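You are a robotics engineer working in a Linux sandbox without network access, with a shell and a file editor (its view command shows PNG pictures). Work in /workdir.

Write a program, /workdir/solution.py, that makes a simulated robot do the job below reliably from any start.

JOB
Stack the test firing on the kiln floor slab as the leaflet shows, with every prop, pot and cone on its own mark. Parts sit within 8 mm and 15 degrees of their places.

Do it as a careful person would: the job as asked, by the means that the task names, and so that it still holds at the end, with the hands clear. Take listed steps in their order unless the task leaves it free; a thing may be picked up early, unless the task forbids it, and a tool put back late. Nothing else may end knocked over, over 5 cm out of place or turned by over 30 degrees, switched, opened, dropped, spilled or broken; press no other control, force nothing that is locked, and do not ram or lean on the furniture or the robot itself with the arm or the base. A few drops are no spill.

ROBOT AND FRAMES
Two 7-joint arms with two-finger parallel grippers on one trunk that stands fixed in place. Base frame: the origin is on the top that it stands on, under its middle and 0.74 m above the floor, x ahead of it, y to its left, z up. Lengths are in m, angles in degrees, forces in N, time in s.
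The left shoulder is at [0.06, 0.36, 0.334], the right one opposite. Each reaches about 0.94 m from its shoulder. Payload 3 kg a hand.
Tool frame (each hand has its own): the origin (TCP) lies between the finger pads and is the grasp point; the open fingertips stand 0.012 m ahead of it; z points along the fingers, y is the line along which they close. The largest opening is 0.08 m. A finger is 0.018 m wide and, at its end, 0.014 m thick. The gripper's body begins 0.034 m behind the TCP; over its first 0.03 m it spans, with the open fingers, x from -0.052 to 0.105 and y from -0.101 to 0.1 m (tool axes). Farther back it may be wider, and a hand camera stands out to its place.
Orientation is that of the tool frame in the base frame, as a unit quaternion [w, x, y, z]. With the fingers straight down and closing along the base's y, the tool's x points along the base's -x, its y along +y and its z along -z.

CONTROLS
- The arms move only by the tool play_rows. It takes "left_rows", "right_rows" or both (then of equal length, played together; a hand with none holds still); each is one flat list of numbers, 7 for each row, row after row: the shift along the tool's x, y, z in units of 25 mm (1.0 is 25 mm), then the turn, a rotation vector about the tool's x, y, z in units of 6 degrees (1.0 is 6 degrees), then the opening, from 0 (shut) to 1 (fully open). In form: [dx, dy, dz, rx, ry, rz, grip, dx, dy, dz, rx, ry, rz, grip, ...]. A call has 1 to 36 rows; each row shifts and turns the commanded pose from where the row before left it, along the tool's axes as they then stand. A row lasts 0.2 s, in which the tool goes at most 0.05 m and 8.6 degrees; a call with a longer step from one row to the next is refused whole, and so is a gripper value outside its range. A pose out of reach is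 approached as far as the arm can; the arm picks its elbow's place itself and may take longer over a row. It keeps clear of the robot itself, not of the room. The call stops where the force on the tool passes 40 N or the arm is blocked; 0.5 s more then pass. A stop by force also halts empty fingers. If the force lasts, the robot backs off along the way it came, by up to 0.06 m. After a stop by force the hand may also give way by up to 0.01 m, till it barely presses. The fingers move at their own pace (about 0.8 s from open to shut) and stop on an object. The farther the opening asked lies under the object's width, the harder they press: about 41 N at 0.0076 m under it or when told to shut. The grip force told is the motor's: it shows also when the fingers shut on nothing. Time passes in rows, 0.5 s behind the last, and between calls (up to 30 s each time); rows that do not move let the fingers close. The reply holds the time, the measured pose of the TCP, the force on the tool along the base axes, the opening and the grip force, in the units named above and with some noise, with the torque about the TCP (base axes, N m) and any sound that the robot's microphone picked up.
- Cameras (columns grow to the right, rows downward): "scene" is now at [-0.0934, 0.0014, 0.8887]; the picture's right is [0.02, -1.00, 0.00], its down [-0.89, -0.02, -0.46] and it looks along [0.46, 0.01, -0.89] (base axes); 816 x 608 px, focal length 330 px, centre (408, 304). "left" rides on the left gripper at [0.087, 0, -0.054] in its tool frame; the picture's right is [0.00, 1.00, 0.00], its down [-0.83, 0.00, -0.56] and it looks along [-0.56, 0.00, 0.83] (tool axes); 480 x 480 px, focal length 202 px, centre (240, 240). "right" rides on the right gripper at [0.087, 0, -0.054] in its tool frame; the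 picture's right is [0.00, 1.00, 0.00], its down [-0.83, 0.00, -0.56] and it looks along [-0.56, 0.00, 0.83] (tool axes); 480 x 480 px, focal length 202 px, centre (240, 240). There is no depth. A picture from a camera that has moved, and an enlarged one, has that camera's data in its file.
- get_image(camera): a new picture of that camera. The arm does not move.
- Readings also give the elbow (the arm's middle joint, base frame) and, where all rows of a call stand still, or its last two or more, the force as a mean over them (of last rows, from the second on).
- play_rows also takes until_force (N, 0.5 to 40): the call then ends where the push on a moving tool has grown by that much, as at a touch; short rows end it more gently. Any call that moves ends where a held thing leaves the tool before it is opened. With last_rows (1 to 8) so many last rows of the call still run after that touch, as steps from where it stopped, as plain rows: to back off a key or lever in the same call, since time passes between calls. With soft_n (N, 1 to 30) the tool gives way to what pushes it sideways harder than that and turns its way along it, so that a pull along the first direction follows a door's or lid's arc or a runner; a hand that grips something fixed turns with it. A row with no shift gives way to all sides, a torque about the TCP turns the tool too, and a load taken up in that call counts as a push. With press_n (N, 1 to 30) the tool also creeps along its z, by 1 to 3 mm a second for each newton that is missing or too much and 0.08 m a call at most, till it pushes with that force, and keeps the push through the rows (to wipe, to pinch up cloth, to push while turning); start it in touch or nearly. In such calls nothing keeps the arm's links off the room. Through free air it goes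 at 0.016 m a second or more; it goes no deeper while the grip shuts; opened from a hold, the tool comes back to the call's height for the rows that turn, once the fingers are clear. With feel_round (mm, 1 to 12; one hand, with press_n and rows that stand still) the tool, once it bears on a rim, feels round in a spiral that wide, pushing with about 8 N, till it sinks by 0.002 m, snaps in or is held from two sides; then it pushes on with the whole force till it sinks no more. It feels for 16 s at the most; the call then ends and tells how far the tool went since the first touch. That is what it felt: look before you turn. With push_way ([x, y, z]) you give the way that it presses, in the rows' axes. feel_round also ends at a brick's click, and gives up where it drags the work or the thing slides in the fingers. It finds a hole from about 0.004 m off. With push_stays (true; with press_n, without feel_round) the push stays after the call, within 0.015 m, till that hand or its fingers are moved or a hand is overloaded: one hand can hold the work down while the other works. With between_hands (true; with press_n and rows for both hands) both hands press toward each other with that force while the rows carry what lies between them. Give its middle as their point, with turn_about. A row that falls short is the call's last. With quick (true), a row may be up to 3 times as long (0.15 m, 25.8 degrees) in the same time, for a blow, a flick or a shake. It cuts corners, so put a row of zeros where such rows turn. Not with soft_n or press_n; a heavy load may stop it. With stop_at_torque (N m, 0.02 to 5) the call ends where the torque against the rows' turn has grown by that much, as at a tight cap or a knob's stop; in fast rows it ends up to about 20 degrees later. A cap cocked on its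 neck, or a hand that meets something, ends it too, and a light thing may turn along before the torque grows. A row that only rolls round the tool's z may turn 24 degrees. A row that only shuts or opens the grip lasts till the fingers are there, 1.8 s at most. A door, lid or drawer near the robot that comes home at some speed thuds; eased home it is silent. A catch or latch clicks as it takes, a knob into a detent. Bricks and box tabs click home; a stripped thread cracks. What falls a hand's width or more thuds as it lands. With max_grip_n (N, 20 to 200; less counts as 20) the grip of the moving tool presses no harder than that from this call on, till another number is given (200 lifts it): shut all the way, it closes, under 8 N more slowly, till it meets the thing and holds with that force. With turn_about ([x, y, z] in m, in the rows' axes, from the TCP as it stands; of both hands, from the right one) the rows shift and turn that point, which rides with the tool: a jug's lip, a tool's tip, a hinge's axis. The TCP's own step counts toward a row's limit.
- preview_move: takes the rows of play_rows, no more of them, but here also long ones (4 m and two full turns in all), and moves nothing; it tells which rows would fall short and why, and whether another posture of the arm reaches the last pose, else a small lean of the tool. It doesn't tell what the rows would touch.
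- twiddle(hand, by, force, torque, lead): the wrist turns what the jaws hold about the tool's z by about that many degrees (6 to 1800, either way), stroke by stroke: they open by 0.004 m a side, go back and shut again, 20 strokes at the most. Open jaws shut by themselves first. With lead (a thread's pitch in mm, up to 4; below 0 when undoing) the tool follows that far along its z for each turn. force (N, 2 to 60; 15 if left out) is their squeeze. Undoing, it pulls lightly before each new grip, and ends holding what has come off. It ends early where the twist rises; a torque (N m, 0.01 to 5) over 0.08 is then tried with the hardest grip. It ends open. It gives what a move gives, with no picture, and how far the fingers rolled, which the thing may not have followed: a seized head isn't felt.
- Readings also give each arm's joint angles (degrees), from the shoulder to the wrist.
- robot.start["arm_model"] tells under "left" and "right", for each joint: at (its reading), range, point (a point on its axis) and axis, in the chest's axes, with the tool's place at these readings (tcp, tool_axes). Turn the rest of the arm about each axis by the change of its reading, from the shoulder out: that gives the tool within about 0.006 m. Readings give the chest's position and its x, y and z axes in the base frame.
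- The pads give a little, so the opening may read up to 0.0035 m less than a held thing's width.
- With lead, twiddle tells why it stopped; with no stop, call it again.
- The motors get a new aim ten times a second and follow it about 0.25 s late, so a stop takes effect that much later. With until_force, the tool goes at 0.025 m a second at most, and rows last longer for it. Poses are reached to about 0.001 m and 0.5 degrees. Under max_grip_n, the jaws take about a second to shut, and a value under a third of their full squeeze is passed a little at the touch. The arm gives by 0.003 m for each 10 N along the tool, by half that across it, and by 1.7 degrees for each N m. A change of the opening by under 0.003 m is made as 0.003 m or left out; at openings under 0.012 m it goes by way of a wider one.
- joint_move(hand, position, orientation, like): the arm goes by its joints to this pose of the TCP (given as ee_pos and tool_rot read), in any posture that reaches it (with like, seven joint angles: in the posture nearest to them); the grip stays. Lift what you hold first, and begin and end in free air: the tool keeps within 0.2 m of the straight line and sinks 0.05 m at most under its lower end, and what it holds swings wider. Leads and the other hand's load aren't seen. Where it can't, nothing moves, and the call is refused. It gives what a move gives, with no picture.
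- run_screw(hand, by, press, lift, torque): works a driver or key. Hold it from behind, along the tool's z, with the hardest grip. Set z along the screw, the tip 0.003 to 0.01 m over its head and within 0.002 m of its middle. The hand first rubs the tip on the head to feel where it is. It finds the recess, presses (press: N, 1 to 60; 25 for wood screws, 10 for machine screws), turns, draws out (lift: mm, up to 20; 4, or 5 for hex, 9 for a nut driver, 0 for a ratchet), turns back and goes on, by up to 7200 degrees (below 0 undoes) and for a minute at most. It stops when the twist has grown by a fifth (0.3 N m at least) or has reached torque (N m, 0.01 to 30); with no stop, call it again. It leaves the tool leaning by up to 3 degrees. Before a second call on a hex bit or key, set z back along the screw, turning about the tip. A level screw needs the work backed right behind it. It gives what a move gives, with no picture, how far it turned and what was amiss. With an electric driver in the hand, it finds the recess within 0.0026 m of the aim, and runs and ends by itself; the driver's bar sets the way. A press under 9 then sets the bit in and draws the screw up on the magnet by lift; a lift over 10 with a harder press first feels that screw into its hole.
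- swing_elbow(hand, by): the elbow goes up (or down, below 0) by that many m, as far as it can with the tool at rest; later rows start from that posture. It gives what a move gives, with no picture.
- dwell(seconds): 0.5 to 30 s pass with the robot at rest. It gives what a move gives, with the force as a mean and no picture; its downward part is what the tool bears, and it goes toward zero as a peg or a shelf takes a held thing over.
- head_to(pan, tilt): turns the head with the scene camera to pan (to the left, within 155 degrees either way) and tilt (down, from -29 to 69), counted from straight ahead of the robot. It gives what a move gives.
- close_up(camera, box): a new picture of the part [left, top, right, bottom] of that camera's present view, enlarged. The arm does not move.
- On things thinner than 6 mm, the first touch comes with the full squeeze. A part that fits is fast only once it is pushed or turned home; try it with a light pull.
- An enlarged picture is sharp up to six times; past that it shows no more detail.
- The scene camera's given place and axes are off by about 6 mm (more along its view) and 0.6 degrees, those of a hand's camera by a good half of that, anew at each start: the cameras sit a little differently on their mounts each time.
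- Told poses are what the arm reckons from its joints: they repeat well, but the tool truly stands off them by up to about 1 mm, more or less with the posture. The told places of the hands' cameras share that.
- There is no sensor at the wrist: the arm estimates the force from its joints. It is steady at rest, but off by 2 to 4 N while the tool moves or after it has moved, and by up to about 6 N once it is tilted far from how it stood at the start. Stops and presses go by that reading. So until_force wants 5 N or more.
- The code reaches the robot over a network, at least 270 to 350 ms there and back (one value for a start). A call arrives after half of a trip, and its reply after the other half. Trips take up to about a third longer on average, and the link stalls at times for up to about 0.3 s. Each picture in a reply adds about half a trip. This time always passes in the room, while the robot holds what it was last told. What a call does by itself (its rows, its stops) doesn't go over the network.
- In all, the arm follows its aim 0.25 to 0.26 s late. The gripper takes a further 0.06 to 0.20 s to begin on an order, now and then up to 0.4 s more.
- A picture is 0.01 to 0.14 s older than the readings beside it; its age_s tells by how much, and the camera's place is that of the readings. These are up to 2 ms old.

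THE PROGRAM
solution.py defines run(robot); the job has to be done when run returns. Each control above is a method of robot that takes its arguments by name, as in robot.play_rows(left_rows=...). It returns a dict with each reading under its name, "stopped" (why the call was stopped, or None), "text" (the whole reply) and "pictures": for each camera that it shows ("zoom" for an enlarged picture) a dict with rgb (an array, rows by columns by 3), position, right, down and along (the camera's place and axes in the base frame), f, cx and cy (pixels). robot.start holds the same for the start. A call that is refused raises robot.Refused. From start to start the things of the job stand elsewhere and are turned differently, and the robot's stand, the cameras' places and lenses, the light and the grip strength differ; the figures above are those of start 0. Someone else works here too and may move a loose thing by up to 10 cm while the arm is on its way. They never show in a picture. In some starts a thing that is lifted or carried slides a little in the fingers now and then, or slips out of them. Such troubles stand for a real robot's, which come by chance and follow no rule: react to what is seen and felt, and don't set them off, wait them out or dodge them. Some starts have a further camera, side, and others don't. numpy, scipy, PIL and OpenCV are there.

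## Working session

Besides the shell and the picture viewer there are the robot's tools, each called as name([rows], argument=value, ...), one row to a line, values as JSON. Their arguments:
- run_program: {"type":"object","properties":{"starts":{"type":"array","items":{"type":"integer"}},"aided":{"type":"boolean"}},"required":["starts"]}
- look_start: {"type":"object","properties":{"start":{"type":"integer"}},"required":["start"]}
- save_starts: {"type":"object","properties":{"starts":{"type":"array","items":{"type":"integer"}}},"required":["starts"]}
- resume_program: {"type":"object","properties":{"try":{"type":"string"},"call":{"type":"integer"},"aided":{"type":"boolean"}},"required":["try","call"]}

Start 0 reads:
t: 0.0
left_ee_pos: [0.502, 0.2826, 0.3442]
left_tool_rot: [-0.001, 0.001, 1.0, 0.0]
left_wrist_force: [0.0, 0.0, 0.0]
left_moment: [0.0, 0.0, 0.0]
left_width: 0.08
left_grip_force: 0.1
left_joint angles: [5.9, -17.5, 3.8, 135.7, 1.3, 61.9, 8.8]
left_elbow: [0.043, 0.3561, 0.66]
right_ee_pos: [0.6486, -0.2319, 0.2648]
right_tool_rot: [0.0, 0.0, 1.0, 0.0]
right_wrist_force: [0.0, 0.0, 0.0]
right_moment: [0.0, 0.0, 0.0]
right_width: 0.08
right_grip_force: 0.2
right_joint angles: [8.3, 13.1, 4.2, 111.7, -1.2, 55.2, 13.1]
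right_elbow: [0.209, -0.3319, 0.623]
chest position: [-0.0002, 0.0, 0.3341]
chest axes: [[1.0, 0.0, 0.0], [0.0, 1.0, 0.0], [0.0, 0.0, 1.0]]
head pan, tilt: [1.3, 62.3]
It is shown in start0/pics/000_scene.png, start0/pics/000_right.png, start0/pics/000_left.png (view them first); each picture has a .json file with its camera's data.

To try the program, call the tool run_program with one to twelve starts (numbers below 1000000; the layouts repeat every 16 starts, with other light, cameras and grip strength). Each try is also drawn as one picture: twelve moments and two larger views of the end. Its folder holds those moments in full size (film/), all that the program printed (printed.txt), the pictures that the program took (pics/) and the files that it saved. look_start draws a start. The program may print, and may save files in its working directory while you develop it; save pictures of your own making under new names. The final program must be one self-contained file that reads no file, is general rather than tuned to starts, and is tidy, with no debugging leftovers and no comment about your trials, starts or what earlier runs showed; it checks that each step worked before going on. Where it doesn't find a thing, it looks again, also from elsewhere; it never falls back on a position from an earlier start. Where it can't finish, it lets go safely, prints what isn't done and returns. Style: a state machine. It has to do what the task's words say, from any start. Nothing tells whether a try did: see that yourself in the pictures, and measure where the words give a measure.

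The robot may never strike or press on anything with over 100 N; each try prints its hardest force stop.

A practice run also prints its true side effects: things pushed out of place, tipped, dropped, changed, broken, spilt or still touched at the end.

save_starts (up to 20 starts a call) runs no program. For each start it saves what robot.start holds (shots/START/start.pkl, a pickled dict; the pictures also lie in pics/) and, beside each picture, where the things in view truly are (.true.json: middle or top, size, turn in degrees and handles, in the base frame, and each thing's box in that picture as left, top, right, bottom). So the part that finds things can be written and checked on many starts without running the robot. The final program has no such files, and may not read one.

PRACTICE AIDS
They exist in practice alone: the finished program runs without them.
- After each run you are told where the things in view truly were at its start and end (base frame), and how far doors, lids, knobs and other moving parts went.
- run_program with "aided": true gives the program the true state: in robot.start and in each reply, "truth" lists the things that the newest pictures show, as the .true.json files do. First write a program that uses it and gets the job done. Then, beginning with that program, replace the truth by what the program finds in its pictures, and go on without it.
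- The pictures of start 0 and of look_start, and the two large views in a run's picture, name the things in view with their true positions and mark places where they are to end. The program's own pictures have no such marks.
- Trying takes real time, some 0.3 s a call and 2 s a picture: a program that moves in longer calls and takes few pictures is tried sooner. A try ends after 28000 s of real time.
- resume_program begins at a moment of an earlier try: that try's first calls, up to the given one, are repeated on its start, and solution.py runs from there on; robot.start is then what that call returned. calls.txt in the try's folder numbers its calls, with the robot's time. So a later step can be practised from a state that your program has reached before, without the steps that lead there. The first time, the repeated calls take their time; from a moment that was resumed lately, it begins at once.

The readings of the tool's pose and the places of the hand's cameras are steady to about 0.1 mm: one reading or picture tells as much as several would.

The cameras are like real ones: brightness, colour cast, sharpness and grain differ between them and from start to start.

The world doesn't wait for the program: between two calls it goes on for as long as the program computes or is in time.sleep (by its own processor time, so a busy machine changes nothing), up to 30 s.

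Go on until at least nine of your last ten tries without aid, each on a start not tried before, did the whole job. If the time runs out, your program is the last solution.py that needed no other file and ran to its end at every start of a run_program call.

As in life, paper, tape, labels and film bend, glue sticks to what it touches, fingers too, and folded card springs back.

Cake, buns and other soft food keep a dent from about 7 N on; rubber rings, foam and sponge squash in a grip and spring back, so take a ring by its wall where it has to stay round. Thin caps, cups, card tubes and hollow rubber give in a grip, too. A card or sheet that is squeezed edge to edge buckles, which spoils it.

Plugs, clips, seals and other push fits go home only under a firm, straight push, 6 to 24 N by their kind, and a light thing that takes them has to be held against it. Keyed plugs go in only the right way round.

```bash
cd /workdir; ls -laR . | head -50; cat start0/pics/*.json
```

```text
.:
total 16
drwxr-xr-x  4 agent agent 4096 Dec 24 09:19 .
drwxr-xr-x 22 root  root  4096 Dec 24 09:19 ..
drwxr-xr-x  2 agent agent 4096 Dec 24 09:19 pics
drwxr-xr-x  3 agent agent 4096 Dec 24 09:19 start0

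./pics:
total 8
drwxr-xr-x 2 agent agent 4096 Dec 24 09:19 .
drwxr-xr-x 4 agent agent 4096 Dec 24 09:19 ..

./start0:
total 12
drwxr-xr-x 3 agent agent 4096 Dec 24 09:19 .
drwxr-xr-x 4 agent agent 4096 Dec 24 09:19 ..
drwxr-xr-x 2 agent agent 4096 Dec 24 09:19 pics

./start0/pics:
total 1432
drwxr-xr-x 2 agent agent   4096 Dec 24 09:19 .
drwxr-xr-x 3 agent agent   4096 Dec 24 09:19 ..
-rw-r--r-- 1 agent agent    195 Jan  1  1970 000_left.json
-rw-r--r-- 1 agent agent 348007 Jan  1  1970 000_left.png
-rw-r--r-- 1 agent agent    197 Jan  1  1970 000_right.json
-rw-r--r-- 1 agent agent 351182 Jan  1  1970 000_right.png
-rw-r--r-- 1 agent agent    198 Jan  1  1970 000_scene.json
-rw-r--r-- 1 agent agent 743367 Jan  1  1970 000_scene.png
{"position": [0.415, 0.2825, 0.3977], "right": [0.0004, 1.0, -0.0018], "down": [0.8273, 0.0007, 0.5618], "along": [0.5618, -0.0018, -0.8273], "f": 201.9, "cx": 240.0, "cy": 240.0, "age_s": 0.094}{"position": [0.5624, -0.2322, 0.3192], "right": [-0.0009, 1.0, -0.0023], "down": [0.8262, 0.002, 0.5634], "along": [0.5634, -0.0014, -0.8262], "f": 201.9, "cx": 240.0, "cy": 240.0, "age_s": 0.074}{"position": [-0.0934, 0.0014, 0.8887], "right": [0.0223, -0.9998, 0.0], "down": [-0.8853, -0.0197, -0.4645], "along": [0.4644, 0.0103, -0.8855], "f": 330.3, "cx": 408.0, "cy": 304.0, "age_s": 0.09}
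```

View /workdir/start0/pics/000_scene.png

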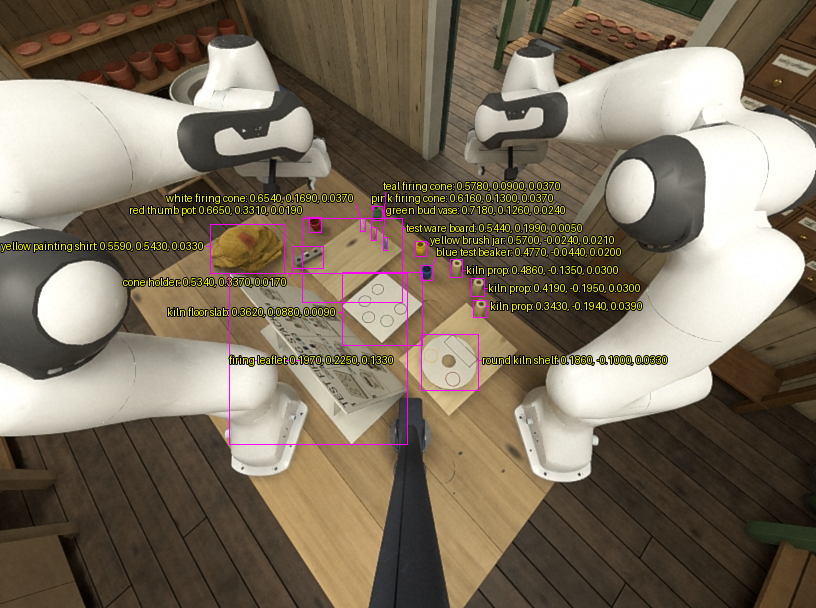

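View /workdir/start0/pics/000_right.png

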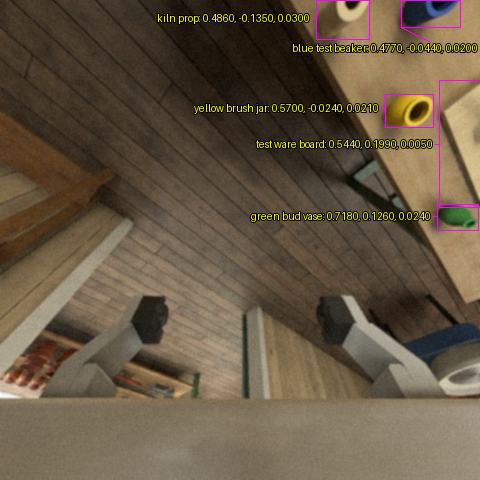

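View /workdir/start0/pics/000_left.png

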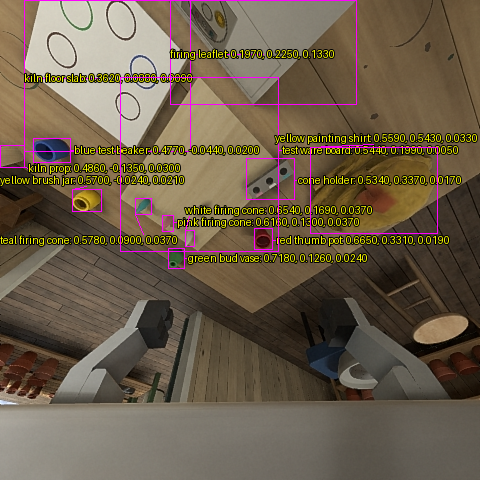

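save_starts(starts=[0,1,2,3,4,5,6,7,8,9,10,11,12,13,14,15])

```text
shots/0: start.pkl, pics/000_scene.true.json, pics/000_right.true.json, pics/000_left.true.json
shots/1: start.pkl, pics/000_scene.true.json, pics/000_right.true.json, pics/000_left.true.json, pics/000_side.true.json
shots/2: start.pkl, pics/000_scene.true.json, pics/000_right.true.json, pics/000_left.true.json, pics/000_side.true.json
shots/3: start.pkl, pics/000_scene.true.json, pics/000_right.true.json, pics/000_left.true.json, pics/000_side.true.json
shots/4: start.pkl, pics/000_scene.true.json, pics/000_right.true.json, pics/000_left.true.json
shots/5: start.pkl, pics/000_scene.true.json, pics/000_right.true.json, pics/000_left.true.json, pics/000_side.true.json
shots/6: start.pkl, pics/000_scene.true.json, pics/000_right.true.json, pics/000_left.true.json, pics/000_side.true.json
shots/7: start.pkl, pics/000_scene.true.json, pics/000_right.true.json, pics/000_left.true.json
shots/8: start.pkl, pics/000_scene.true.json, pics/000_right.true.json, pics/000_left.true.json, pics/000_side.true.json
shots/9: start.pkl, pics/000_scene.true.json, pics/000_right.true.json, pics/000_left.true.json, pics/000_side.true.json
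shots/10: start.pkl, pics/000_scene.true.json, pics/000_right.true.json, pics/000_left.true.json, pics/000_side.true.json
shots/11: start.pkl, pics/000_scene.true.json, pics/000_right.true.json, pics/000_left.true.json
shots/12: start.pkl, pics/000_scene.true.json, pics/000_right.true.json, pics/000_left.true.json, pics/000_side.true.json
shots/13: start.pkl, pics/000_scene.true.json, pics/000_right.true.json, pics/000_left.true.json, pics/000_side.true.json
shots/14: start.pkl, pics/000_scene.true.json, pics/000_right.true.json, pics/000_left.true.json, pics/000_side.true.json
shots/15: start.pkl, pics/000_scene.true.json, pics/000_right.true.json, pics/000_left.true.json, pics/000_side.true.json
```

```bash
cd /workdir; nproc; free -g; python3 -c "import cv2,scipy,numpy,PIL,sys;print(sys.version,cv2.__version__,scipy.__version__,numpy.__version__)"; pip list 2>/dev/null
```

```text
2
               total        used        free      shared  buff/cache   available
Mem:               3           0           3           0           0           3
Swap:              0           0           0
3.13.15 (main, Aug  5 2026, 12:25:43) [GCC 15.3.0] 4.12.0 1.16.1 2.3.5
```

```bash
cd /workdir; ls -R shots/1; cat shots/0/pics/000_scene.true.json; python3 -c "
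import pickle
d=pickle.load(open('shots/1/start.pkl','rb'))
for k,v in d.items():
    if k=='pictures':
        for c,p in v.items(): print(c,{a:(b.shape if a=='rgb' else b) for a,b in p.items()})
    else: print(k,v)
"
```

```text
shots/1:
pics
start.pkl

shots/1/pics:
000_left.json
000_left.png
000_left.true.json
000_right.json
000_right.png
000_right.true.json
000_scene.json
000_scene.png
000_scene.true.json
000_side.json
000_side.png
000_side.true.json
{"time_s": 0.0, "things": [{"name": "kiln floor slab", "centre": [0.362, 0.088, 0.009], "size": [0.17, 0.17, 0.018], "yaw": 47.0, "tilt": 0, "foot_top_z": [0.0, 0.018], "box": [342, 272, 422, 345]}, {"name": "kiln prop", "centre": [0.419, -0.195, 0.03], "size": [0.028, 0.027, 0.06], "yaw": -84.0, "tilt": 0, "foot_top_z": [0.0, 0.06], "box": [471, 278, 484, 296]}, {"name": "kiln prop", "centre": [0.343, -0.194, 0.039], "size": [0.028, 0.027, 0.06], "yaw": -57.0, "tilt": 0, "foot_top_z": [0.009, 0.069], "box": [473, 300, 486, 317]}, {"name": "kiln prop", "centre": [0.486, -0.135, 0.03], "size": [0.028, 0.027, 0.06], "yaw": 128.0, "tilt": 0, "foot_top_z": [0.0, 0.06], "box": [450, 259, 462, 277]}, {"name": "round kiln shelf", "centre": [0.186, -0.1, 0.033], "size": [0.15, 0.15, 0.008], "yaw": 42.0, "tilt": 0, "foot_top_z": [0.029, 0.037], "box": [421, 334, 478, 390]}, {"name": "green bud vase", "centre": [0.718, 0.126, 0.024], "size": [0.034, 0.032, 0.047], "yaw": -117.0, "tilt": 0, "foot_top_z": [0.0, 0.047], "box": [372, 206, 382, 220]}, {"name": "blue test beaker", "centre": [0.477, -0.044, 0.02], "size": [0.033, 0.031, 0.04], "yaw": -62.0, "tilt": 0, "foot_top_z": [0.0, 0.04], "box": [421, 265, 432, 280]}, {"name": "red thumb pot", "centre": [0.665, 0.331, 0.019], "size": [0.039, 0.037, 0.038], "yaw": -37.0, "tilt":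 0, "foot_top_z": [0.0, 0.038], "box": [309, 217, 321, 232]}, {"name": "yellow brush jar", "centre": [0.57, -0.024, 0.021], "size": [0.033, 0.033, 0.042], "yaw": -94.0, "tilt": 0, "foot_top_z": [0.0, 0.042], "box": [415, 241, 426, 256]}, {"name": "cone holder", "centre": [0.534, 0.337, 0.017], "size": [0.09, 0.028, 0.016], "yaw": 126.0, "tilt": 0, "foot_top_z": [0.009, 0.025], "box": [293, 246, 323, 268]}, {"name": "pink firing cone", "centre": [0.616, 0.13, 0.037], "size": [0.013, 0.013, 0.056], "yaw": 46.0, "tilt": 0, "foot_top_z": [0.009, 0.065], "box": [371, 227, 376, 240]}, {"name": "white firing cone", "centre": [0.654, 0.169, 0.037], "size": [0.013, 0.013, 0.056], "yaw": 46.0, "tilt": 0, "foot_top_z": [0.009, 0.065], "box": [360, 218, 365, 231]}, {"name": "teal firing cone", "centre": [0.578, 0.09, 0.037], "size": [0.013, 0.013, 0.056], "yaw": 46.0, "tilt": 0, "foot_top_z": [0.009, 0.065], "box": [383, 237, 387, 250]}, {"name": "test ware board", "centre": [0.544, 0.199, 0.005], "size": [0.2, 0.27, 0.009], "yaw": 46.0, "tilt": 0, "foot_top_z": [0.0, 0.009], "box": [302, 218, 402, 302]}, {"name": "firing leaflet", "centre": [0.197, 0.225, 0.133], "size": [0.42, 0.193, 0.265], "yaw": 45.0, "tilt": 0, "foot_top_z": [0.0, 0.265], "box": [229, 273, 407, 444]}, {"name": "yellow painting shirt", "centre": [0.559, 0.543, 0.033], "corners": [[0.602, 0.435, 0.001], [0.608, 0.657, 0.013], [0.496, 0.636, 0.004], [0.55, 0.426, 0.016]], "top_z": 0.111, "own_corners": [[0.626, 0.491, 0.002], [0.566, 0.531, 0.001], [0.597, 0.644, 0.001], [0.549, 0.449, 0.001]], "lies_open": 0.21, "neck": [0.516, 0.624, 0.002], "box": [210, 224, 284, 273]}]}stopped None
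text t: 0.0
left_ee_pos: [0.6315, 0.2295, 0.2449]
left_tool_rot: [0.0, 0.0, 1.0, 0.0]
left_wrist_force: [0.0, 0.0, 0.0]
left_moment: [0.0, 0.0, 0.0]
left_width: 0.08
left_grip_force: 0.0
left_joint angles: [6.8, 12.0, 6.3, 116.5, -1.7, 51.6, 14.0]
left_elbow: [0.204, 0.3339, 0.626]
right_ee_pos: [0.6244, -0.1894, 0.2734]
right_tool_rot: [0.0, 0.0, 1.0, 0.0]
right_wrist_force: [0.0, 0.0, 0.0]
right_moment: [0.0, 0.0, 0.0]
right_width: 0.08
right_grip_force: 0.0
right_joint angles: [11.5, 10.5, 5.6, 114.0, -1.3, 55.6, 17.7]
right_elbow: [0.1941, -0.3249, 0.6301]
chest position: [-0.0001, -0.0, 0.3341]
chest axes: [[1.0, 0.0, 0.0], [0.0, 1.0, 0.0], [0.0, 0.0, 1.0]]
head pan, tilt: [5.5, 56.5]
t 0.0
left_ee_pos [0.6315, 0.2295, 0.2449]
left_tool_rot [0.0, 0.0, 1.0, 0.0]
left_wrist_force [0.0, 0.0, 0.0]
left_moment [0.0, 0.0, 0.0]
left_width 0.08
left_grip_force 0.0
left_joint angles [6.8, 12.0, 6.3, 116.5, -1.7, 51.6, 14.0]
left_elbow [0.204, 0.3339, 0.626]
right_ee_pos [0.6244, -0.1894, 0.2734]
right_tool_rot [0.0, 0.0, 1.0, 0.0]
right_wrist_force [0.0, 0.0, 0.0]
right_moment [0.0, 0.0, 0.0]
right_width 0.08
right_grip_force 0.0
right_joint angles [11.5, 10.5, 5.6, 114.0, -1.3, 55.6, 17.7]
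right_elbow [0.1941, -0.3249, 0.6301]
chest position [-0.0001, -0.0, 0.3341]
chest axes [[1.0, 0.0, 0.0], [0.0, 1.0, 0.0], [0.0, 0.0, 1.0]]
head pan, tilt [5.5, 56.5]
scene {'position': array([-0.0866,  0.007 ,  0.8959]), 'right': array([ 0.095 , -0.9955,  0.    ]), 'down': array([-0.8301, -0.0792, -0.552 ]), 'along': array([ 0.5495,  0.0524, -0.8338]), 'f': 331.8, 'cx': 408.0, 'cy': 304.0, 'age_s': 0.093, 'rgb': (608, 816, 3)}
right {'position': array([ 0.537 , -0.1898,  0.3283]), 'right': array([-9.0e-04,  1.0e+00, -1.4e-03]), 'down': array([0.8274, 0.0015, 0.5616]), 'along': array([ 5.616e-01, -6.000e-04, -8.274e-01]), 'f': 201.9, 'cx': 240.0, 'cy': 240.0, 'age_s': 0.082, 'rgb': (480, 480, 3)}
left {'position': array([0.545 , 0.2305, 0.2983]), 'right': array([-8.e-04,  1.e+00, -8.e-04]), 'down': array([0.827 , 0.0011, 0.5622]), 'along': array([ 5.622e-01, -1.000e-04, -8.270e-01]), 'f': 201.9, 'cx': 240.0, 'cy': 240.0, 'age_s': 0.076, 'rgb': (480, 480, 3)}
side {'position': array([ 1.0205, -1.3674,  1.5557]), 'right': array([0.9565, 0.2918, 0.    ]), 'down': array([ 0.153 , -0.5017, -0.8514]), 'along': array([-0.2484,  0.8144, -0.5245]), 'f': 347.2, 'cx': 201.3, 'cy': 204.1, 'fy': 346.6, 'dist': array([-0.053 ,  0.0243, -0.0017, -0.0012,  0.    ]), 'model': 'radial', 'age_s': 0.076, 'rgb': (408, 408, 3)}
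arm_model {'left': {'at': [6.8, 12.01, 6.32, 116.48, -1.67, 51.6, 14.03], 'range': [[-164.0, 164.0], [-99.0, 99.0], [-164.0, 164.0], [6.0, 174.0], [-164.0, 164.0], [-33.0, 179.0], [-209.0, 119.0]], 'point': [[0.06, 0.36, 0.0], [0.06, 0.36, 0.0], [0.1253, 0.3522, 0.3091], [0.2039, 0.3337, 0.292], [0.5461, 0.2507, 0.1181], [0.5461, 0.2507, 0.1181], [0.6314, 0.2294, 0.0111]], 'axis': [[0.0, 0.0, -1.0], [0.1184, 0.993, 0.0], [-0.2067, 0.0247, -0.9781], [0.2246, 0.9742, -0.0229], [-0.7602, 0.1898, 0.6213], [0.2423, 0.9702, 0.0], [0.0003, 0.0, 1.0]], 'slides': [False, False, False, False, False, False, False], 'tcp': [0.6314, 0.2294, -0.0889], 'tool_axes': [[-1.0, -0.0001, 0.0003], [-0.0001, 1.0, 0.0], [-0.0003, 0.0, -1.0]]}, 'right': {'at': [11.47, 10.53, 5.61, 114.0, -1.26, 55.58, 17.69], 'range': [[-164.0, 164.0], [-99.0, 99.0], [-164.0, 164.0], [6.0, 174.0], [-164.0, 164.0], [-33.0, 179.0], [-209.0, 119.0]], 'point': [[0.06, -0.36, 0.0], [0.06, -0.36, 0.0], [0.1166, -0.3485, 0.3107], [0.1941, -0.3246, 0.2957], [0.5407, -0.2159, 0.1464], [0.5407, -0.2159, 0.1464], [0.6245, -0.1892, 0.0393]], 'axis': [[0.0, 0.0, 1.0], [-0.1989, 0.98, 0.0], [0.1791, 0.0363, 0.9832], [-0.2921, 0.9562, 0.0178], [0.7855, 0.2505, -0.566], [-0.304, 0.9527, -0.0003], [-0.0007, -0.0005, -1.0]], 'slides': [False, False, False, False, False, False, False], 'tcp': [0.6244, -0.1893, -0.0607], 'tool_axes': [[-1.0, -0.0002, 0.0007], [-0.0002, 1.0, -0.0005], [-0.0007, -0.0005, -1.0]]}}
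```

```bash
cd /workdir; mkdir -p dev; python3 -c "
import pickle,numpy as np
from PIL import Image
for g in range(2):
  ims=[]
  for s in range(g*8,g*8+8):
    d=pickle.load(open(f'shots/{s}/start.pkl','rb'))
    ims.append(d['pictures']['scene']['rgb'][100:500,160:660])
  ims.append(ims[0]*0)
  Image.fromarray(np.vstack([np.hstack(ims[i*3:i*3+3]) for i in range(3)])).save(f'dev/all{g}.jpg',quality=90)
"
```

```text
(no output)
```

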